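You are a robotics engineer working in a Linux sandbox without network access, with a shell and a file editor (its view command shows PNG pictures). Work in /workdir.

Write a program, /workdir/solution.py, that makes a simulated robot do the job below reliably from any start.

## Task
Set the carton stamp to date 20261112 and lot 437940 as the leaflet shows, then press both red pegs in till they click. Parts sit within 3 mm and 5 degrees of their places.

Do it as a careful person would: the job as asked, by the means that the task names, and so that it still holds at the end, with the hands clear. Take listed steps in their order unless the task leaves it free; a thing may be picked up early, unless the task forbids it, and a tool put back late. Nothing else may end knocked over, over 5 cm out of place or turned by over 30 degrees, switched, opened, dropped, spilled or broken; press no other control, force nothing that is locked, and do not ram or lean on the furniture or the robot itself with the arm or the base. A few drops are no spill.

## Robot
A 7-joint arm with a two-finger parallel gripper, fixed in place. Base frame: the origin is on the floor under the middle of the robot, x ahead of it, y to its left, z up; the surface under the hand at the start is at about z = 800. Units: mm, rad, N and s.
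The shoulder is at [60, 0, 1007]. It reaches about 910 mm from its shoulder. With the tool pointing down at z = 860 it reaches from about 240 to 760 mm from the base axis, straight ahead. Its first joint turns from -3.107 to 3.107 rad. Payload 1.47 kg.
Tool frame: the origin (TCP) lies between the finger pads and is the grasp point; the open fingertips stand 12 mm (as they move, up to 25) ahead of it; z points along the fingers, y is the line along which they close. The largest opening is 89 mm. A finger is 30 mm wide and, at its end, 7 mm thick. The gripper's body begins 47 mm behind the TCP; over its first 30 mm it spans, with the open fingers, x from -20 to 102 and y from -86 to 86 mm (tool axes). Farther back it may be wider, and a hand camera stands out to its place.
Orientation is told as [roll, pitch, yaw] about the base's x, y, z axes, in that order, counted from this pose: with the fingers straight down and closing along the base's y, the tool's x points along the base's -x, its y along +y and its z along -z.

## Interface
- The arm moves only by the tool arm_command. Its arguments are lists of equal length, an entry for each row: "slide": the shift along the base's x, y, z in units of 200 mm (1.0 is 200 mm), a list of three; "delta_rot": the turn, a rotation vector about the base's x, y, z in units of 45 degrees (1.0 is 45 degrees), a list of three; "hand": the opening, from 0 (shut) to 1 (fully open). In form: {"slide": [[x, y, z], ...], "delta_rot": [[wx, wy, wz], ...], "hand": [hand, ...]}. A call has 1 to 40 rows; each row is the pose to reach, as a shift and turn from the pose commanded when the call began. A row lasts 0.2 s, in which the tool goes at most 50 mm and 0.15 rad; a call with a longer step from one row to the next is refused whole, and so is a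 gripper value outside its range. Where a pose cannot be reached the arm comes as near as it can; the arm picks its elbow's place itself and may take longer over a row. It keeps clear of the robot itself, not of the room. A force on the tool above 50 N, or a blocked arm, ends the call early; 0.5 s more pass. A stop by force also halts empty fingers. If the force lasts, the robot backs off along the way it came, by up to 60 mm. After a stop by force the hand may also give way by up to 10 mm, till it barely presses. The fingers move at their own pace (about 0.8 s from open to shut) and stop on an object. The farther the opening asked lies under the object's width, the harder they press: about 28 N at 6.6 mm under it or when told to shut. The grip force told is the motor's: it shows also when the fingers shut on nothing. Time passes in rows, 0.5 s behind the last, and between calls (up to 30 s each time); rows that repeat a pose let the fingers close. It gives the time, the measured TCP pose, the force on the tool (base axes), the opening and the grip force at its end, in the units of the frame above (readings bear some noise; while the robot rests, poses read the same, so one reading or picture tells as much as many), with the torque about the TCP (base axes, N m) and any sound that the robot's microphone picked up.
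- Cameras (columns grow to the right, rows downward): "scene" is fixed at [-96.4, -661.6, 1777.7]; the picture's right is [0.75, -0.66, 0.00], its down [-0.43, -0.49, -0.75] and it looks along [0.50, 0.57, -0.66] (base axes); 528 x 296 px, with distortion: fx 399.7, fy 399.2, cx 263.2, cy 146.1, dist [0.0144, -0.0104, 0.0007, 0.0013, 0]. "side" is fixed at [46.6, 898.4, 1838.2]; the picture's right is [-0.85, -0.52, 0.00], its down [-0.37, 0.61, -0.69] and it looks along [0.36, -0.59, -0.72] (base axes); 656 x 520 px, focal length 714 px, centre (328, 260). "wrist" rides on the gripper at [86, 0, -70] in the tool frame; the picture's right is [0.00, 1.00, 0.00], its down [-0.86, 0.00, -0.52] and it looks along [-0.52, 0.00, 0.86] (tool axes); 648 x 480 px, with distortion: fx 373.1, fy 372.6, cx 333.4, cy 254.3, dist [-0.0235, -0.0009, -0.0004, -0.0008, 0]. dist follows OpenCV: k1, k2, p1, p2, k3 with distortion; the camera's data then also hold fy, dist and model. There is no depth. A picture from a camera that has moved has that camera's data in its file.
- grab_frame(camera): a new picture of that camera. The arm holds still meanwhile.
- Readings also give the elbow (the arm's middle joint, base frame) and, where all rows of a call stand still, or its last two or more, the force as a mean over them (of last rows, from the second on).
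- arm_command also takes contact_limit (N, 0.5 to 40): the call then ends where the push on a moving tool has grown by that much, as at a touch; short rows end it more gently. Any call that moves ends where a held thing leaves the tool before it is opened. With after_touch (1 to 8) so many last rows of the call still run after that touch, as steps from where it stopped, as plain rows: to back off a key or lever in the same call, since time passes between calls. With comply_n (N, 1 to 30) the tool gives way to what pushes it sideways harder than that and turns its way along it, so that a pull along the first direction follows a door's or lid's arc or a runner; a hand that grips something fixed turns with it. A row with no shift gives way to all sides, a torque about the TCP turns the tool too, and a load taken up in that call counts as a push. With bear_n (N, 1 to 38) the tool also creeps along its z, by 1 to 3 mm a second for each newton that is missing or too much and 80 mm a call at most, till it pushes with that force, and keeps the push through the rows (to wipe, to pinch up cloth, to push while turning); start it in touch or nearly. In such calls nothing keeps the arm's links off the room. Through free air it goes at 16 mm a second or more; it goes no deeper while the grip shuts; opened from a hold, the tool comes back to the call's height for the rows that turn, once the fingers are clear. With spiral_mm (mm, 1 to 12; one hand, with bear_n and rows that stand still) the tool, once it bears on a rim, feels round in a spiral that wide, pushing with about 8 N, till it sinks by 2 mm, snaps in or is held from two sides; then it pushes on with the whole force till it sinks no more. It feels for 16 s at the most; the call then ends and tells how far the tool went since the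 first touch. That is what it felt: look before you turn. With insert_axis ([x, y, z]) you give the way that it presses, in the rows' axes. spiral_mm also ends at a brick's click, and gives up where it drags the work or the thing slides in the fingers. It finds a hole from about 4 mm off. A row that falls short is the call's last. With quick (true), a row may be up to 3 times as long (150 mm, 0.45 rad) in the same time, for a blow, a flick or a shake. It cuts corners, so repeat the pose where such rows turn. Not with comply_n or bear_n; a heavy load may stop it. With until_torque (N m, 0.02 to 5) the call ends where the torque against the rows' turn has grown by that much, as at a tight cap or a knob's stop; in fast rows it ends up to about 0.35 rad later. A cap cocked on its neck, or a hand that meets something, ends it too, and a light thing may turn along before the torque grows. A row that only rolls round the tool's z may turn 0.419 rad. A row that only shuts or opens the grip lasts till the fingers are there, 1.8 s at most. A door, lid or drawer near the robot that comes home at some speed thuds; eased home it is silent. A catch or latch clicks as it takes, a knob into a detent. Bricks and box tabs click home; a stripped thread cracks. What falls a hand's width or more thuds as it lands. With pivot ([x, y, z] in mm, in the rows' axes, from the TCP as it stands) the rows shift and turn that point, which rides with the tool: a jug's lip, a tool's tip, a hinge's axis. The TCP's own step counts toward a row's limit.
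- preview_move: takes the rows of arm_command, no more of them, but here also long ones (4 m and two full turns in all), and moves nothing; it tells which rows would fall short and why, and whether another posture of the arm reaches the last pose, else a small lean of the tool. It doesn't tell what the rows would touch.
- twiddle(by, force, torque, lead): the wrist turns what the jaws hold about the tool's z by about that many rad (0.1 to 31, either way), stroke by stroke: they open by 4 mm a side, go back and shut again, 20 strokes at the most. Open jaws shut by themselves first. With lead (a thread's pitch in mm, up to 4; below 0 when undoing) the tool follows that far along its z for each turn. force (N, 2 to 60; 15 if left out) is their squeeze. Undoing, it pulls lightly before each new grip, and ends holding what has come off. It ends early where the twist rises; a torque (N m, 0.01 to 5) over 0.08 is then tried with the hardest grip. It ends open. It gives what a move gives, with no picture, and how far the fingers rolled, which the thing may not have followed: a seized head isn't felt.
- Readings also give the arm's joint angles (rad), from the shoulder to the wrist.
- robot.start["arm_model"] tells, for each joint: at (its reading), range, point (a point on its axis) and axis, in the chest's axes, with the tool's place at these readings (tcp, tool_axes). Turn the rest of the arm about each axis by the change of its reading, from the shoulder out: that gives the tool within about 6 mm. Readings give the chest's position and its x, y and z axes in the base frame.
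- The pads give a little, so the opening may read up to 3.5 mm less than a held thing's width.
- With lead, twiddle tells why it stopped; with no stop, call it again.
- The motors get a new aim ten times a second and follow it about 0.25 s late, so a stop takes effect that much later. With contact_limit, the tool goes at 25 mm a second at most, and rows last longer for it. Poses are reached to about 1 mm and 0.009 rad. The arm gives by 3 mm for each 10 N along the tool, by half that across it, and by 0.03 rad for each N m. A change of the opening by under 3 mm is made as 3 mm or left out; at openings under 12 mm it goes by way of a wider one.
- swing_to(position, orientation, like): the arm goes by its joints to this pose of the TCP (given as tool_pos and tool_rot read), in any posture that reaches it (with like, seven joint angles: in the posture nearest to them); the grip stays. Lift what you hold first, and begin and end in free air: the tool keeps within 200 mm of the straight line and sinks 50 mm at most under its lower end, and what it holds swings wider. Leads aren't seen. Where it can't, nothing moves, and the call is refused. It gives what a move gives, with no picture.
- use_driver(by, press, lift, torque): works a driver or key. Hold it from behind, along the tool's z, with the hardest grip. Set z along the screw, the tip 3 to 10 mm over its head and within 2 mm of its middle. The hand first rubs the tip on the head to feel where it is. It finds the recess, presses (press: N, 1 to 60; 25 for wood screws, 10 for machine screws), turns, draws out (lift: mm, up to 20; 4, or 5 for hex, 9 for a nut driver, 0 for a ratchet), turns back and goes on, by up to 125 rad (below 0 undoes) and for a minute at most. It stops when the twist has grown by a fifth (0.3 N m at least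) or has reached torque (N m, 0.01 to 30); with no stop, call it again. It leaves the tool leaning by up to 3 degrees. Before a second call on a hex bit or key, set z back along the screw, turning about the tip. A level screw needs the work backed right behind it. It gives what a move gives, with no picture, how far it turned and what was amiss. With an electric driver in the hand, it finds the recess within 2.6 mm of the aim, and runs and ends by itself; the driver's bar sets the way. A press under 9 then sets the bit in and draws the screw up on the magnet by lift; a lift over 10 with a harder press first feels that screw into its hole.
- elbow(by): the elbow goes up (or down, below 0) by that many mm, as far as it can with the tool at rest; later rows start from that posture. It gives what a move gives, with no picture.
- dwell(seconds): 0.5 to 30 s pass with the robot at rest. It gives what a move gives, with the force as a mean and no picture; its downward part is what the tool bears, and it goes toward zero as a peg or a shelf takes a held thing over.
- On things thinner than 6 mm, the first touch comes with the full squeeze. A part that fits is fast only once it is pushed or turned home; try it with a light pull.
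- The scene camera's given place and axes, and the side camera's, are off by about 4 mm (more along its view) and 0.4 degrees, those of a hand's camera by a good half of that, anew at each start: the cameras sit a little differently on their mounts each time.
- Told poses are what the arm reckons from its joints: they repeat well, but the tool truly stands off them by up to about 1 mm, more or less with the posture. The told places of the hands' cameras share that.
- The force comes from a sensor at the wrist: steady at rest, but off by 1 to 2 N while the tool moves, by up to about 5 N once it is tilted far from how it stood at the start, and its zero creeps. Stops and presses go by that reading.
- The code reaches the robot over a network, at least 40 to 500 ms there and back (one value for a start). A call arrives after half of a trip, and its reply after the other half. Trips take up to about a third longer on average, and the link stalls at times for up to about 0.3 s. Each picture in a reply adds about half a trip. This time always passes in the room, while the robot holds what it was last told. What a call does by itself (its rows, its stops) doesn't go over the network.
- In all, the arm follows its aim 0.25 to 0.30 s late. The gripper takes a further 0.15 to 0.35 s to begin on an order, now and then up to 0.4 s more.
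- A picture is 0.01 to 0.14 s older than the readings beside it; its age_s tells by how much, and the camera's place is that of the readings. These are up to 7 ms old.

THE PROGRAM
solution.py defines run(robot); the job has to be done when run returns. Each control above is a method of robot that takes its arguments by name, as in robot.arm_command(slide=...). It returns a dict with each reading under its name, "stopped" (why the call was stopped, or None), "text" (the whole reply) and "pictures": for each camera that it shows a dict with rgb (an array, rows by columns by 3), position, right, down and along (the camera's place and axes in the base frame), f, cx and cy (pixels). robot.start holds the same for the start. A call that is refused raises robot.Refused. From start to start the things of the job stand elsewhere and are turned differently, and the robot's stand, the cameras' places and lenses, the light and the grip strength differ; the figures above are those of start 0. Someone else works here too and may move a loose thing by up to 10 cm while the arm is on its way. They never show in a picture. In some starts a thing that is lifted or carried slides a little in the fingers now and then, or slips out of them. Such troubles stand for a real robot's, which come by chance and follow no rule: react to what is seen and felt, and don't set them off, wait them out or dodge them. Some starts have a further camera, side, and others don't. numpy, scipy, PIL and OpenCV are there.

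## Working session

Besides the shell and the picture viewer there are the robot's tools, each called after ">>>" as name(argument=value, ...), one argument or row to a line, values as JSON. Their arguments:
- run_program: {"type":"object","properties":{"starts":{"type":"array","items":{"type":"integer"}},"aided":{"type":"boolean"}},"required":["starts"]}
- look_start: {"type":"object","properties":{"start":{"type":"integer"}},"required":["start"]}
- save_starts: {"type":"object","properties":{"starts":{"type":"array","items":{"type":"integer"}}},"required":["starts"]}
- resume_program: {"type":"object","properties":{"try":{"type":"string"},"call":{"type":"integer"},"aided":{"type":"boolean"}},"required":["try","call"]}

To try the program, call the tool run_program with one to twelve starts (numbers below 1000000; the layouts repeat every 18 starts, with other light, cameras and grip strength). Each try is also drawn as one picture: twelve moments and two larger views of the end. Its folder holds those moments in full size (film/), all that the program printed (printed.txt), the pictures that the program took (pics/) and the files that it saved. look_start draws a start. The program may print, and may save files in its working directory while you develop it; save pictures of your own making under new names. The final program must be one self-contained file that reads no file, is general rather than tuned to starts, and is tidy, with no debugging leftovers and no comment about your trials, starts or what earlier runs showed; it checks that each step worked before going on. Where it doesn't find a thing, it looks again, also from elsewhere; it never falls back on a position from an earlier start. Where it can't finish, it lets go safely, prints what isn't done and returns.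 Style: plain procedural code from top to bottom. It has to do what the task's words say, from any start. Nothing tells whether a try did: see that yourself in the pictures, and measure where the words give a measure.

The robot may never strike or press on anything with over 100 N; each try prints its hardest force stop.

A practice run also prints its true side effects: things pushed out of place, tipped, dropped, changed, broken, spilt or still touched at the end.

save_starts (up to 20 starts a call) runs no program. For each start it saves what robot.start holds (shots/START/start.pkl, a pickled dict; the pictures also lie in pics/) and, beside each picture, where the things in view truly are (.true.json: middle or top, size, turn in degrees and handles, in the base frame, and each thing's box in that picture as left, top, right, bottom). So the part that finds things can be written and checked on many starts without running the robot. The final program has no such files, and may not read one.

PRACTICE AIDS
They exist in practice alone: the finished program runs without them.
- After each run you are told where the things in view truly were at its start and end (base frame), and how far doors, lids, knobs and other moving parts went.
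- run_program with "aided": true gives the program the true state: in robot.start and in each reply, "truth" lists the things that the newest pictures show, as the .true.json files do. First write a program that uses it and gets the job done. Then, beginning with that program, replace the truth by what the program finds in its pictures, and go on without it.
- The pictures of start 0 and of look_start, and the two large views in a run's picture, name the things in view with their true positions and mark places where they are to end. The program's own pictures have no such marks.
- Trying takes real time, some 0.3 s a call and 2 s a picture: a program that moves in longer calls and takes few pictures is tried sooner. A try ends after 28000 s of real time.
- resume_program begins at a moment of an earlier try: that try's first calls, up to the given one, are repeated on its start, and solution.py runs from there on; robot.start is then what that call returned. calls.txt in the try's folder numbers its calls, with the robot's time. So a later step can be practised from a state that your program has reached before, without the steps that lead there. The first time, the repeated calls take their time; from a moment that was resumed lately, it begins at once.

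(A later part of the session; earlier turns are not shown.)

```bash
cd /workdir && cat src/p1.py
```

```text
"""Sets the carton stamp to its date and lot and locks both rows with the red pegs.

Poses are 4 x 4 matrices in the base frame; lengths are in mm and angles in rad.
The frame's x runs along its rows and its y away from its label. A part's origin
is the foot of its shank, its z points to its head and its y to the top of its digit.
"""
from itertools import product
from operator import attrgetter, itemgetter
from types import SimpleNamespace as Record

import cv2
import numpy as np
from scipy.spatial.transform import Rotation

DATE = '20261112'
LOT = '437940'

TABLE = 800.0
PITCH = 24.0
DATE_ROW, LOT_ROW = 30.5, -25.5
SEAT = 5.0
RIM = 18.0
ON_RIM = {'block': 8.3, 'peg': 7.0}
HOVER = 52.0
RELEASE = 8.0
KNOB = 16.0
HEIGHTS = {'block': 30.0, 'peg': 40.0}
HARDEST_PUSH = 43.0
SPARES = '58'
DOWN = np.diag([-1.0, 1.0, -1.0, 1.0])

# Shapes as boxes, each given by its lowest and its highest corner.
SHANK = [(-8.55, -12.5, 1.8), (8.55, 12.5, 13)]
LOT_BLOCK = [(-106, -39.5, 17.4), (-62, -11.5, 34)]
SHAPES = {
    'block': np.array([SHANK, [(-9.7, -13.8, 13.3), (9.7, 13.8, 28.8)]]),
    'peg': np.array([SHANK, [(-10, -14, 13), (10, 14, 20.7)], [(-6.5, -6.5, 20.7), (6.5, 6.5, 40)]]),
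    'frame': np.array([[(-122, -59, 0), (122, 59, 17.4)], LOT_BLOCK]),
    'leaflet': np.array([[(-213, 0, z), (213, 20 + z / 2, z + 19)] for z in range(0, 300, 19)]),
    'carton': np.array([[(-255, -6, 0), (255, 680, 108)]]),
    'board': np.array([[(-90, -70, 0), (90, 70, 7.5)]]),
}
LEAFLET_LEAN = np.radians(30)

# Outlines of the raised digits in tenths of a millimetre; a second or third outline is a hole.
UNDERLINE = '-70,-122 70,-122 70,-102 -70,-102'
DIGITS = {
    '0': ['-9,118 -30,108 -42,96 -52,79 -62,44 -62,10 -58,-17 -44,-48 -17,-69 7,-72 34,-59 51,-34 '
          '59,-5 60,43 53,73 39,97 12,117', '-1,81 15,70 24,35 21,-12 4,-34 -16,-27 -26,8 -26,35 -16,71'],
    '1': ['17,117 -17,117 -17,-74 17,-74'],
    '2': ['-43,109 -59,96 -59,53 -43,69 -28,80 -9,82 8,69 11,50 1,18 -64,-74 59,-74 59,-40 0,-40 '
          '34,11 46,58 39,86 22,107 7,114 -23,116'],
    '3': ['-17,119 -51,108 -51,76 -26,83 -2,81 10,67 8,53 -3,44 -25,40 -24,9 -1,6 12,-8 13,-23 -5,-40 '
          '-29,-38 -54,-26 -54,-61 -23,-73 9,-71 38,-50 49,-15 34,26 45,54 41,89 25,108'],
    '4': ['29,125 -67,10 -67,-15 9,-15 10,-74 46,-74 47,-16 65,-16 65,22 47,23 46,123'],
    '5': ['-44,119 -45,17 -19,18 1,13 14,2 17,-17 8,-31 -8,-40 -32,-38 -57,-25 -58,-60 -25,-73 11,-70 '
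          '41,-48 52,-6 41,26 9,48 -11,52 -11,85 44,86 43,118'],
    '6': ['14,117 -12,99 -38,68 -52,43 -62,-6 -49,-49 -31,-65 -7,-72 32,-62 47,-47 55,-25 50,11 34,30 '
          '13,39 -12,41 2,65 33,92', '-21,3 -7,7 12,3 21,-11 17,-32 2,-40 -14,-37 -27,-10'],
    '7': ['66,115 -60,115 -60,83 12,82 -49,-60 -20,-74'],
    '8': ['-4,118 -36,106 -53,84 -58,60 -42,23 -62,-18 -47,-55 -19,-71 1,-74 37,-63 59,-31 59,-4 40,25 '
          '59,57 54,84 38,106', '-12,5 11,5 25,-15 14,-38 -5,-41 -22,-30 -26,-13',
          '-10,82 10,82 23,65 16,47 -3,41 -21,54'],
    '9': ['3,114 -35,103 -48,91 -58,50 -52,32 -36,12 9,-1 -1,-20 -36,-51 -14,-75 8,-59 38,-24 55,12 '
          '60,43 56,69 44,92 33,104', '-21,72 -5,81 13,76 22,66 23,44 5,35 -12,38 -24,52'],
}

# Colours as ranges of log(R/G) and log(G/B), counted from the cream of the type blocks.
COLOURS = {
    'block': (-0.07, 0.09, -0.05, 0.13),
    'peg': (0.55, 4.0, -0.5, 0.5),
    'brass': (0.0, 0.4, 0.42, 1.2),
    'blue': (-3.0, -0.25, -3.0, -0.3),
    'wood': (0.25, 0.55, 0.1, 0.42),
    'card': (0.1, 0.28, 0.1, 0.35),
}
BRASS = np.array([0.165, 0.575])

# The height map's corner, cell size and (columns, rows).
MAP_CORNER = np.array([-300.0, -1000.0])
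MAP_CELL = 1.5
MAP_SIZE = (1060, 1330)

world = Record()


class Stuck(Exception):
    """The job can't go on."""


# ---------------------------------------------------------------- geometry

def pose(shift=(0, 0, 0), turn=(0, 0, 0)):
    """One pose, or a stack of them, from shifts and rotation vectors."""
    shift, turn = np.broadcast_arrays(np.asarray(shift, float), np.asarray(turn, float))
    result = np.zeros(shift.shape[:-1] + (4, 4))
    result[..., :3, :3] = Rotation.from_rotvec(turn.copy()).as_matrix()
    result[..., :3, 3] = shift
    result[..., 3, 3] = 1
    return result


def place(poses, points):
    return np.asarray(points, float) @ np.swapaxes(poses[..., :3, :3], -1, -2) + poses[..., None, :3, 3]


def raised(poses, height):
    return pose((0, 0, height)) @ poses


def turn_between(start, end):
    return Rotation.from_matrix(end[..., :3, :3] @ np.swapaxes(start[..., :3, :3], -1, -2)).as_rotvec()


def length(vectors):
    return np.linalg.norm(vectors, axis=-1)


def corners(box):
    return np.array(list(product(*np.transpose(box))), float)


def middle(thing):
    return place(thing.pose, [(0, 0, 15)])[0]


def pocket_pose(pocket):
    return world.frame.pose @ pose(((pocket[1] - 4) * PITCH, pocket[0], SEAT))


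def fingertip(opening):
    return np.interp(opening, [28, 36, 44, 60, 89], [25.1, 24.5, 23.6, 21, 12.4])


def lean(poses):
    """The angle between a pose's z and straight up."""
    return np.arccos(np.clip(poses[..., 2, 2], -1, 1))


def new_thing(kind, where, digit=None):
    return Record(kind=kind, pose=where, digit=digit, boxes=SHAPES[kind], known=True, sure=True,
                  examined=False, pocket=None, sightings=[], failures=0)


def doubt(part, point):
    """Keeps no more of a part than that it lies about at a point."""
    part.pose, part.boxes = pose(point - (0, 0, 15)), np.array([[(-19, -19, 0), (19, 19, 31)]])
    part.known, part.sure, part.examined, part.digit, part.pocket = False, False, False, None, None


def things():
    return [thing for thing in (world.frame, world.leaflet) if thing] + world.parts


def loose_parts():
    return [part for part in world.parts if not part.pocket and part is not world.held]


def forget(part):
    world.parts = [other for other in world.parts if other is not part]


def outlines(digit):
    return [np.array([point.split(',') for point in text.split()], float) / 10
            for text in [UNDERLINE] + DIGITS[digit]]


def along_loop(points, spacing):
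    """Points spread along a closed polygon, each with the direction of its side."""
    points = np.asarray(points, float)
    samples = []
    for start, end in zip(points, np.roll(points, -1, 0)):
        count = max(1, int(length(end - start) / spacing))
        for share in (np.arange(count) + 1) / (count + 1):
            samples.append(np.r_[start + share * (end - start), (end - start) / length(end - start)])
    return samples


def along_rectangle(x0, x1, y0, y1, z, spacing):
    return along_loop([(x0, y0, z), (x1, y0, z), (x1, y1, z), (x0, y1, z)], spacing)


def model_edges(kind, digit):
    """Points on the edges of a thing that show in pictures, with their directions."""
    if (kind, digit) in world.edges:
        return world.edges[kind, digit]
    edges = []
    if kind == 'frame':
        edges += along_rectangle(-122, 122, -59, 59, 17.4, 5) + along_rectangle(-122, 122, -59, 59, 0.3, 8)
        edges += along_rectangle(-75.3, 75.3, -56.3, -43, 17.8, 5) + along_rectangle(-106, -62, -39.5, -11.5, 34, 5)
        for y, first in ((DATE_ROW, 0), (LOT_ROW, 2)):
            for x in (np.arange(first, 9) - 4) * PITCH:
                edges += along_rectangle(x - 10, x + 10, y - 13.8, y + 13.8, RIM, 6)
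    elif kind == 'leaflet':
        for x, low, high in ((211.5, 0, 303), (202, 8, 140), (67, 8, 272)):
            edges += along_loop([(-x, 0, low), (x, 0, low), (x, 0, high), (-x, 0, high)], 10)
    else:
        for (x0, y0, z0), (x1, y1, z1) in SHAPES[kind][:2]:
            edges += along_rectangle(x0, x1, y0, y1, z0, 3.2)
            edges += [np.r_[x, y, z, 0, 0, 1] for x in (x0, x1) for y in (y0, y1) for z in np.arange(z0 + 2, z1 - 1, 3)]
        edges += along_rectangle(x0, x1, y0, y1, z1, 3.2)
    if kind == 'peg':
        edges += along_loop([(7.5 * np.cos(a), 7.5 * np.sin(a), 39.4) for a in np.arange(0, 6.2, np.pi / 10)], 3)
    if digit:
        for outline in outlines(digit):
            edges += along_loop(np.c_[outline, np.full(len(outline), 29.6)], 2.5)
    world.edges[kind, digit] = np.array(edges)
    return world.edges[kind, digit]


def edges_of(thing):
    """A thing's edges; the digits that sit in the frame count among the frame's."""
    edges = [model_edges(thing.kind, thing.digit)]
    for part in world.parts:
        if thing is world.frame and part.pocket and part.digit:
            block = model_edges(part.kind, part.digit)
            edges.append(block[block[:, 2] > 29] + np.r_[part.seat[:3, 3], 0, 0, 0])
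    return np.vstack(edges)


# ---------------------------------------------------------------- pictures

def make_view(picture, fingers=None):
    """An undistorted picture with its camera. Only the wrist's pictures have fingers."""
    lens = np.array([[picture['f'], 0, picture['cx']], [0, picture.get('fy', picture['f']), picture['cy']], [0, 0, 1]])
    rgb = np.ascontiguousarray(picture['rgb'])
    maps = cv2.initUndistortRectifyMap(lens, np.array(picture.get('dist', [0] * 5), float), None, lens,
                                       rgb.shape[1::-1], cv2.CV_32FC1)
    rgb = cv2.GaussianBlur(cv2.remap(rgb, *maps, cv2.INTER_CUBIC, borderMode=cv2.BORDER_REPLICATE), (0, 0), 0.6)
    axes = Rotation.from_matrix(np.c_[picture['right'], picture['down'], picture['along']])
    return Record(rgb=rgb, lens=lens, pose=pose(picture['position'], axes.as_rotvec()), fingers=fingers)


def finger_shape(tool, opening):
    tip, inner = fingertip(opening), opening / 2 - 1
    boxes = np.array([[(-15, inner, tip - 14), (15, inner + 8.5, tip)],
                      [(-15, inner, -25), (15, inner + 15, tip - 11)],
                      [(-18, inner, -32), (18, inner + 28, -12)],
                      [(-18, inner, -55), (18, inner + 46, -28)]])
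    return Record(pose=tool, boxes=np.vstack([boxes, np.sort(boxes * (1, -1, 1), axis=1)]))


def camera(view):
    return view.pose @ world.camera_error if view.fingers else view.pose


def projection(view):
    return view.lens @ np.linalg.inv(camera(view))[:3]


def project(view, points):
    matrix = projection(view)
    seen = points @ matrix[:, :3].T + matrix[:, 3]
    return np.where(seen[..., 2:] > 10, seen[..., :2] / np.maximum(seen[..., 2:], 10), -1e4)


def in_picture(view, pixels, margin):
    return ((pixels > margin) & (pixels < np.array(view.rgb.shape[1::-1]) - 1 - margin)).all(-1)


def pixel_on_level(view, pixel, level):
    eye = camera(view)
    ray = eye[:3, :3] @ np.linalg.solve(view.lens, np.r_[pixel, 1])
    return eye[:3, 3] + ray * (level - eye[2, 3]) / min(ray[2], -0.05)


def flatten(view, image, plane, cell, size):
    """Resamples an image of the view onto a grid in the x-y plane of a pose."""
    warp = projection(view) @ plane[:, [0, 1, 3]] @ np.diag([cell, cell, 1])
    return cv2.warpPerspective(image, warp, size, flags=cv2.INTER_LINEAR | cv2.WARP_INVERSE_MAP)


def well_seen(view, corner, cell, count):
    """The cells of a level grid that the view looks down on steeply enough."""
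    x, y, z = camera(view)[:3, 3] - corner
    steps = np.arange(count) * cell
    return np.hypot(steps - x, steps[:, None] - y) < 1.35 * z


def silhouette(view, shapes, grow):
    mask = np.zeros(view.rgb.shape[:2], np.uint8)
    for shape in shapes:
        for box in shape.boxes:
            points = corners(box + [[-grow], [grow]])
            points = (points[:, None, None] * 2 + points[:, None] + points).reshape(-1, 3) / 4
            pixels = project(view, place(shape.pose, points))
            pixels = pixels[pixels[:, 0] != -1e4]
            if len(pixels) > 2:
                cv2.fillConvexPoly(mask, cv2.convexHull(pixels.round().astype(np.int32)), 1)
    return mask


def hidden(view, points):
    """Which points lie behind a known thing or a finger."""
    result = np.zeros(len(points), bool)
    for shape in [thing for thing in things() if thing.known] + [view.fingers]:
        local = place(np.linalg.inv(shape.pose), np.vstack([points, camera(view)[:3, 3]]))
        start, ray = local[:-1], local[-1] - local[:-1] + 1e-9
        near = (shape.boxes[:, None, 0] + 0.2 - start) / ray
        far = (shape.boxes[:, None, 1] - 0.2 - start) / ray
        result |= (np.minimum(near, far).max(2).clip(0) < np.maximum(near, far).min(2).clip(None, 1)).any(0)
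    return result


def chroma(rgb):
    logs = np.log(rgb.astype(np.float32) + 2)
    return logs[..., :2] - logs[..., 1:]


def colour_mask(view, colour):
    ratios = chroma(cv2.GaussianBlur(view.rgb, (0, 0), 0.7)) - world.cream.astype(np.float32)
    red_low, red_high, yellow_low, yellow_high = COLOURS[colour]
    mask = cv2.inRange(ratios, (red_low, yellow_low), (red_high, yellow_high)) > 0
    mask &= (view.rgb.max(2) > 28) & (view.rgb[..., 2] < 251)
    return cv2.morphologyEx(mask.astype(np.uint8), cv2.MORPH_OPEN, np.ones((3, 3), np.uint8))


def print_mask(view):
    """Light areas with much dark print on them."""
    grey = view.rgb[..., 0]
    ink = grey < 0.85 * cv2.morphologyEx(grey, cv2.MORPH_CLOSE, disc(3))
    busy = cv2.blur(ink.astype(np.float32), (61, 61)) > 0.02
    return (busy & (grey > 0.7 * cv2.dilate(grey, np.ones((41, 41), np.uint8)))).astype(np.uint8)


def disc(radius):
    return cv2.getStructuringElement(cv2.MORPH_ELLIPSE, (2 * int(radius) + 1,) * 2)


def blobs(mask, least):
    count, _, stats, centres = cv2.connectedComponentsWithStats(mask)
    return [(centres[i], stats[i, 4]) for i in range(1, count) if stats[i, 4] >= least]


# ---------------------------------------------------------------- fitting shapes to pictures

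def gather_evidence(probes, views):
    """Pairs each probe (points, colour, weight) with a map of each view that is high on that colour."""
    evidence = []
    for view in views:
        clear = 1.0 - silhouette(view, [view.fingers] if view.fingers else [], 1.5)
        for points, colour, weight in probes:
            mask = print_mask(view) if colour == 'print' else colour_mask(view, colour)
            mask = cv2.morphologyEx(mask, cv2.MORPH_CLOSE, disc(3))
            image = cv2.GaussianBlur(weight * (2.0 * mask - 1) * clear, (0, 0), 1.5)
            evidence.append((view, points, image.astype(np.float32)))
    return evidence


def climb(poses, evidence, steps, keep):
    """Moves many guessed poses about till their probe points show the right colours; best first."""
    def score(guesses):
        return sum(cv2.remap(image, project(view, place(guesses, points)).astype(np.float32), None,
                             cv2.INTER_LINEAR).mean(1) for view, points, image in evidence)

    scores = score(poses)
    for turn in range(100):
        best = np.argsort(-scores)[:max(keep, int(400 * 0.96 ** turn))]
        poses, scores = poses[best], scores[best]
        jumps = world.random.normal(size=(len(poses), 6)) * steps * 0.978 ** turn
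        tried = pose(poses[:, :3, 3] + jumps[:, :3], jumps[:, 3:]) @ pose(-poses[:, :3, 3]) @ poses
< truncated lines 362-510 >
...ixel_on_level(view, centre, TABLE + lot[2]), (0, 0, yaw)) @ pose(-lot)
               for view in views
               for centre, _ in blobs(cv2.morphologyEx(colour_mask(view, 'blue'), cv2.MORPH_CLOSE, disc(3)), 12)
               for yaw in np.arange(0, 6.2, np.pi / 18)]
    guesses = [guess for guess in guesses if length(guess[:2, 3]) < 1100]
    if not guesses:
        return None
    brass = [(x, y, RIM) for x in np.linspace(-116, 116, 13) for y in (2, 53)]
    brass += [(x, y, RIM) for x in (-116, 116) for y in (-53, -35, -15, 15, 35)]
    around = np.array(along_rectangle(-134, 134, -71, 71, 9, 20))[:, :3]
    blue = list(product((-102, -84, -66), (-36, -15), [34]))
    probes = [(brass, 'brass', 1.0), (around, 'brass', -1.0), (blue, 'blue', 0.5)]
    poses, scores = climb(np.array(guesses), gather_evidence(probes, views), (5, 5, 0, 0, 0, 0.06), 20)
    print('find_frame', poses[0][:2, 3].round(), scores[0].round(2), len(views))  #D
    return poses[0] if scores[0] > 0.7 else None


def balance_colours(views):
    points = place(world.frame.pose, [(x, y, RIM) for x in range(-100, 101, 10) for y in (0, 5, 52)])
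    samples = []
    for view in views:
        pixels = project(view, points)
        columns, rows = pixels[in_picture(view, pixels, 2) & ~hidden(view, points)].round().astype(int).T
        samples += list(chroma(view.rgb[rows, columns]))
    world.cream = np.median(samples, 0) - BRASS


def calibrate(views):
    """Fits the frame together with the wrist camera's seat on its mount, from several guesses of that seat."""
    start, fits = (world.frame.pose, world.camera_error), []
    for shift in np.vstack([np.zeros(3), 3.5 * np.eye(3), -3.5 * np.eye(3)]):
        world.frame.pose, world.camera_error = start[0], start[1] @ pose(shift)
        for _ in range(3):
            share = refine(world.frame, views, (3, 3, 0, 0, 0, 0.02), (7, 5, 4, 3, 2, 1.5), with_camera=True)
        fits.append((share, world.frame.pose, world.camera_error))
    _, world.frame.pose, world.camera_error = max(fits, key=itemgetter(0))
    log('frame', world.frame.pose[:2, 3].round(1), np.round([fit[0] for fit in fits], 2), world.camera_error[:3, 3].round(1), world.cream.round(2))  #D


def table_poses(reaches, yaws):
    return np.array([pose(world.shoulder * (1, 1, 0), (0, 0, bearing)) @ pose((reach, 0, TABLE), (0, 0, yaw))
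                     for reach in reaches for bearing in np.arange(-1.2, 2.2, 50 / reach) for yaw in yaws])


def fit_outline(poses, views, colour, inside, around):
    """Fits a large thing by points that have its colour and points around it that don't."""
    evidence = gather_evidence([(inside, colour, 1.0), (around, colour, -1.0)], views)
    return climb(poses, evidence, (16, 16, 0, 0, 0, 0.07), 40)


def covers(poses, kind, points, depth):
    """At which poses a thing would stand over some of the points by more than a depth."""
    low, high = SHAPES[kind][0, :, :2]
    local = place(np.linalg.inv(poses), points)[..., :2]
    return ((local > low + depth) & (local < high - depth)).all(-1).any(-1)


def find_leaflet(views):
    spread = table_poses(range(560, 1050, 45), np.arange(-2.4, -0.7, 0.2)) @ pose(turn=(-LEAFLET_LEAN, 0, 0))
    inside = list(product(range(-200, 201, 25), [0], (8, 30, 70, 110, 150, 190)))
    around = [(x, -14, -8) for x in range(-200, 201, 25)] + list(product((-224, 224), [0], range(5, 175, 25)))
    poses, scores = fit_outline(spread, views, 'print', inside, around)
    leaflet, fits = new_thing('leaflet', poses[0]), []
    for shift in product((0, -10, 10), (0, -10, 10), [0]):
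        leaflet.pose = pose(shift) @ poses[0]
        fits.append((refine(leaflet, views, (8, 8, 0, 0, 0, 0.04), (9, 6, 4, 3, 2)), leaflet.pose))
    share, leaflet.pose = max(fits, key=itemgetter(0))
    world.leaflet = leaflet if share > 0.2 else None
    print('leaflet', leaflet.pose[:2, 3].round(), (leaflet.pose - poses[0])[:2, 3].round(), scores[0].round(2), round(share, 2))  #D


def find_furniture(views):
    """Finds the two boards and the nearer carton, which can't stand where anything else does."""
    spread, world.furniture = table_poses(range(300, 950, 50), np.arange(0, 3.1, 0.35)), []
    for _ in range(2):
        poses, scores = fit_outline(spread, views, 'wood', np.array(along_rectangle(-86, 86, -66, 66, 6, 15))[:, :3],
                                    np.array(along_rectangle(-94, 94, -74, 74, 3, 15))[:, :3])
        print('board', poses[0][:2, 3].round(), scores[0].round(2))  #D
        if scores[0] > 1.5:
            world.furniture.append(new_thing('board', poses[0]))
        spread = spread[length(spread[:, :2, 3] - poses[0][:2, 3]) > 250]
    taken = [middle(thing) for thing in things() + world.furniture if thing.sure]
    spread = table_poses(range(500, 1050, 55), np.arange(-1.6, 1.7, 0.25))
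    poses, scores = fit_outline(
        spread[~covers(spread, 'carton', taken, 50)], views, 'card',
        list(product(range(-235, 236, 47), [2], (12, 90))) + list(product((-235, 235), range(20, 200, 30), [100])),
        list(product(range(-235, 236, 25), [-12], [0])) + list(product((-258, 258), range(0, 200, 30), [100])))
    likely = poses[(scores > 1.0) & ~covers(poses, 'carton', taken, 0)]
    world.furniture += [new_thing('carton', where) for where in likely[:1]]
    print('carton', likely[:1, :2, 3].round(), scores[0].round(2), len(likely))  #D


def coloured_share(part, view, mask):
    """How much of a part shows, by its colour or its edges, where it should be; None where the view can't tell."""
    points = place(part.pose, list(product((-6, 0, 6), (-9, 0, 9), (8, 17))))
    pixels = project(view, points)
    others = [view.fingers] + [thing for thing in things() if thing is not part and thing.kind != 'frame']
    if not in_picture(view, pixels, 12).all():
        return None
    columns, rows = pixels.round().astype(int).T
    clear = silhouette(view, others, 1)[rows, columns] == 0
    if clear.mean() < 0.6:
        return None
    share = mask[rows, columns][clear].mean()
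    return 1.0 if share < 0.35 and part.known and fit_share(part, view) > 0.5 else share


def crossing(sightings):
    """The point nearest to the lines of sight (view, point), and the widest miss."""
    across, aims = [np.diag([0, 0, 0.002])], [sightings[-1][1]]
    for view, point in sightings:
        ray = point - camera(view)[:3, 3]
        across.append(np.eye(3) - np.outer(ray, ray) / (ray @ ray))
        aims.append(point)
    centre = np.linalg.solve(sum(across), sum(a @ b for a, b in zip(across, aims)))
    return centre, max(length(a @ (centre - b)) for a, b in zip(across, aims))


def fit_share(thing, view):
    """How well a thing fits a view where it is thought to be; it is left there."""
    before = thing.pose
    share = refine(thing, [view], (1, 1, 0, 0, 0, 0.03), (3, 2, 1.5))
    thing.pose = before
    return share


def note_standing_blocks(view):
    for digit, yaw, face in standing_blocks(view):
        tops = [place(part.pose, [(0, 0, 29.5 if part.known else 15)])[0] for part in world.parts]
        near = [part for part, top in zip(world.parts, tops) if part.kind == 'block'
                and length(pixel_on_level(view, project(view, top), face[2]) - face) < (14 if part.known else 24)]
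        if any(part.pocket or part is world.held or part.examined and fit_share(part, view) > 0.45 for part in near):
            continue
        block = new_thing('block', pose(face, (0, 0, yaw)) @ pose((0, 0, -29.5)), digit)
        block.sightings = [(view, face)]
        same = [part for part in near if part.digit == digit and length(turn_between(part.pose, block.pose)) < 0.5]
        if same:
            top, miss = crossing(same[0].sightings[-3:] + block.sightings)
            if miss < 2.5:
                block.sightings = same[0].sightings[-3:] + block.sightings
                block.pose = pose(top, (0, 0, yaw)) @ pose((0, 0, -29.5))
        rivals = [fit_share(part, view) for part in near if part.sure and not same]
        others = [part for part in world.parts if all(part is not other for other in near)]
        before, world.parts = world.parts, others + [block]
        spread = (2, 2, 2, 0.05, 0.05, 0.15) if len(block.sightings) > 1 else (2, 2, 0, 0, 0, 0.15)
        share = refine(block, [seen for seen, _ in block.sightings], spread, (3, 2.5, 2, 1.5))
        block.sure = share > 0.56 and lean(block.pose) < 0.09
        block.share = share  #D
        if share < max([0.45] + [rival + 0.1 for rival in rivals]):
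            world.parts = before
        elif same:
            vars(same[0]).update(vars(block), failures=same[0].failures)
            world.parts = others + same[:1]


def note_other_parts(view, masks):
    """Adds what has a part's colour and a sharp outline but is no known part; it has yet to be examined."""
    explained = silhouette(view, [view.fingers] + [thing for thing in things() if thing.kind != 'frame'], 3)
    label = Record(pose=world.frame.pose, boxes=np.array([[(-76, -57, 17), (76, -42, 18)], LOT_BLOCK]))
    reflection = Record(pose=raised(world.frame.pose, -RIM), boxes=world.frame.boxes[:1])
    explained |= silhouette(view, [label], 2) | (silhouette(view, [reflection], 1) > silhouette(view, [world.frame], 0))
    corner = pixel_on_level(view, view.lens[:2, 2], TABLE + 14) - (450, 450, 0)
    steps = cv2.morphologyEx(np.log(view.rgb.astype(np.float32) + 20), cv2.MORPH_GRADIENT, disc(2)).max(2)
    sharp = cv2.dilate(flatten(view, steps, pose(corner), 1.5, (600, 600)), disc(2)) > 0.16
    for kind, mask in masks.items():
        patches = cv2.morphologyEx(flatten(view, mask * (1 - explained), pose(corner), 1.5, (600, 600)),
                                   cv2.MORPH_CLOSE, disc(2))
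        patches = cv2.morphologyEx(patches * well_seen(view, corner, 1.5, 600), cv2.MORPH_OPEN, disc(4))
        rims = (patches > cv2.erode(patches, disc(1))).astype(np.float32)
        outlined = cv2.blur(rims * sharp, (41, 41)) / (cv2.blur(rims, (41, 41)) + 1e-6)
        for centre, area in blobs(patches, 130):
            point = corner + np.r_[1.5 * centre, 0]
            taken = [middle(part) for part in world.parts if not part.known] + world.bare
            fresh = all(length(other - point) > 28 for other in taken)
            part_like = area < 1800 and outlined[int(centre[1]), int(centre[0])] > 0.8
            if fresh and part_like and in_picture(view, project(view, point), 20) and 300 < length(point[:2]) < 1000:
                world.parts.append(new_thing(kind, None))
                doubt(world.parts[-1], point)
                log('new', kind, point.round(), area, outlined[int(centre[1]), int(centre[0])].round(2))  #D


def notice(views):
    """Brings the list of loose parts up to date with new pictures."""
    masks = [{kind: cv2.morphologyEx(colour_mask(view, kind), cv2.MORPH_CLOSE, disc(3)) for kind in ('block', 'peg')}
             for view in views]
    for view in views:
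        note_standing_blocks(view)
    for view, mask in zip(views, masks):
        note_other_parts(view, mask)
    for part in loose_parts():
        shares = [coloured_share(part, view, mask[part.kind]) for view, mask in zip(views, masks)]
        shares = [share for share in shares if share is not None]
        if shares and np.mean(shares[-2:]) < (0.35 if part.known else 0.15):
            print('gone', part.kind, part.digit, middle(part).round(), np.round(shares, 2))  #D
            forget(part)


def distinct(poses, count):
    """The first poses that are turned clearly otherwise than those before them; half turns don't count."""
    chosen = []
    while len(poses) and len(chosen) < count:
        chosen.append(poses[0])
        poses = poses[abs((poses[:, :3, :3] * poses[0, :3, :3]).sum(1)).min(1) < 0.97]
    return np.array(chosen)


def fit_part(part, starts, views):
    """Fits a part's edges from each start, also end over end, and reads its digit; best first."""
    fits = []
    for part.pose in np.vstack([starts, starts @ pose((0, 0, HEIGHTS[part.kind]), (np.pi, 0, 0))]):
        part.digit = None
        quality = refine(part, views, (3, 3, 3, 0.15, 0.15, 0.15), (6, 4, 3, 2, 1.5))
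        digit, turned, score = face_reading(part, views) if part.kind == 'block' else (None, False, 0.0)
        if score > 0.75:
            part.digit, part.pose = digit, part.pose @ pose(turn=(0, 0, np.pi * turned))
            quality = max(quality, refine(part, views, (1, 1, 1, 0.05, 0.05, 0.05), (3, 2, 1.5)))
        lowest = min(place(part.pose, corners(box))[:, 2].min() for box in part.boxes)
        quality += 0.3 * max(0, score - 0.6) - 0.05 * max(0, TABLE - 1.5 - lowest)
        fits.append(Record(quality=quality, pose=part.pose, digit=part.digit))
    return sorted(fits, key=attrgetter('quality'), reverse=True)


def identify(part, views):
    """Finds the pose of a part that may lie any way from close views of it; False if none fits."""
    centre = middle(part)
    sightings = []
    for view in views:
        others = [view.fingers] + [thing for thing in things() if thing is not part and thing.kind != 'frame']
        mask = cv2.morphologyEx(colour_mask(view, part.kind), cv2.MORPH_CLOSE, disc(5))
        mask = cv2.morphologyEx(mask * (1 - silhouette(view, others, 0.5)), cv2.MORPH_OPEN, disc(5))
        points = [pixel_on_level(view, pixel, centre[2]) for pixel, _ in blobs(mask, 400)]
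        sightings += [(view, point) for point in sorted(points, key=lambda p: length(p - centre))[:1]
                      if length(point - centre) < 45]
    if len(sightings) < 2:
        return False
    centre = crossing(sightings)[0]
    part.boxes, part.digit, part.known, part.sightings = SHAPES[part.kind], None, True, []
    half = np.array([0, 0, 15 if part.kind == 'block' else 17.5])
    inner = np.vstack([corners(box + [[1.3], [-1.3]]) for box in part.boxes]) - half
    probes = gather_evidence([(inner, part.kind, 1.0)], views)
    turns = pose(centre, np.outer(np.arange(0, 6.28, np.pi / 36), (0, 0, 1)))
    starts = []
    for rest in np.pi / 2 * np.array([(0, 0, 0), (2, 0, 0), (1, 0, 0), (0, 1, 0)]):
        level = climb(turns @ pose(turn=rest), probes, (1.5, 1.5, 1.5, 0, 0, 0.08), 20)[0]
        starts += [level[0], climb(level, probes, (1, 1, 1, 0.12, 0.12, 0.08), 20)[0][0]]
    fits = fit_part(part, np.array(starts) @ pose(-half), views)
    if fits[0].quality < 0.7:
        anyhow = pose(centre, Rotation.random(400, world.random).as_rotvec())
        starts = distinct(climb(anyhow, probes, (1.5, 1.5, 1.5, 0.1, 0.1, 0.1), 400)[0], 40)
        fits += fit_part(part, starts @ pose(-half), views)
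    best = max(fits, key=attrgetter('quality'))
    part.pose, part.digit = best.pose, best.digit
    print('identify', part.kind, part.digit, np.round(sorted([fit.quality for fit in fits])[::-1][:6], 2), len(fits), middle(part).round(1), part.pose[2, :3].round(2))  #D
    part.sure = part.examined = best.quality > 0.42
    return part.sure
```

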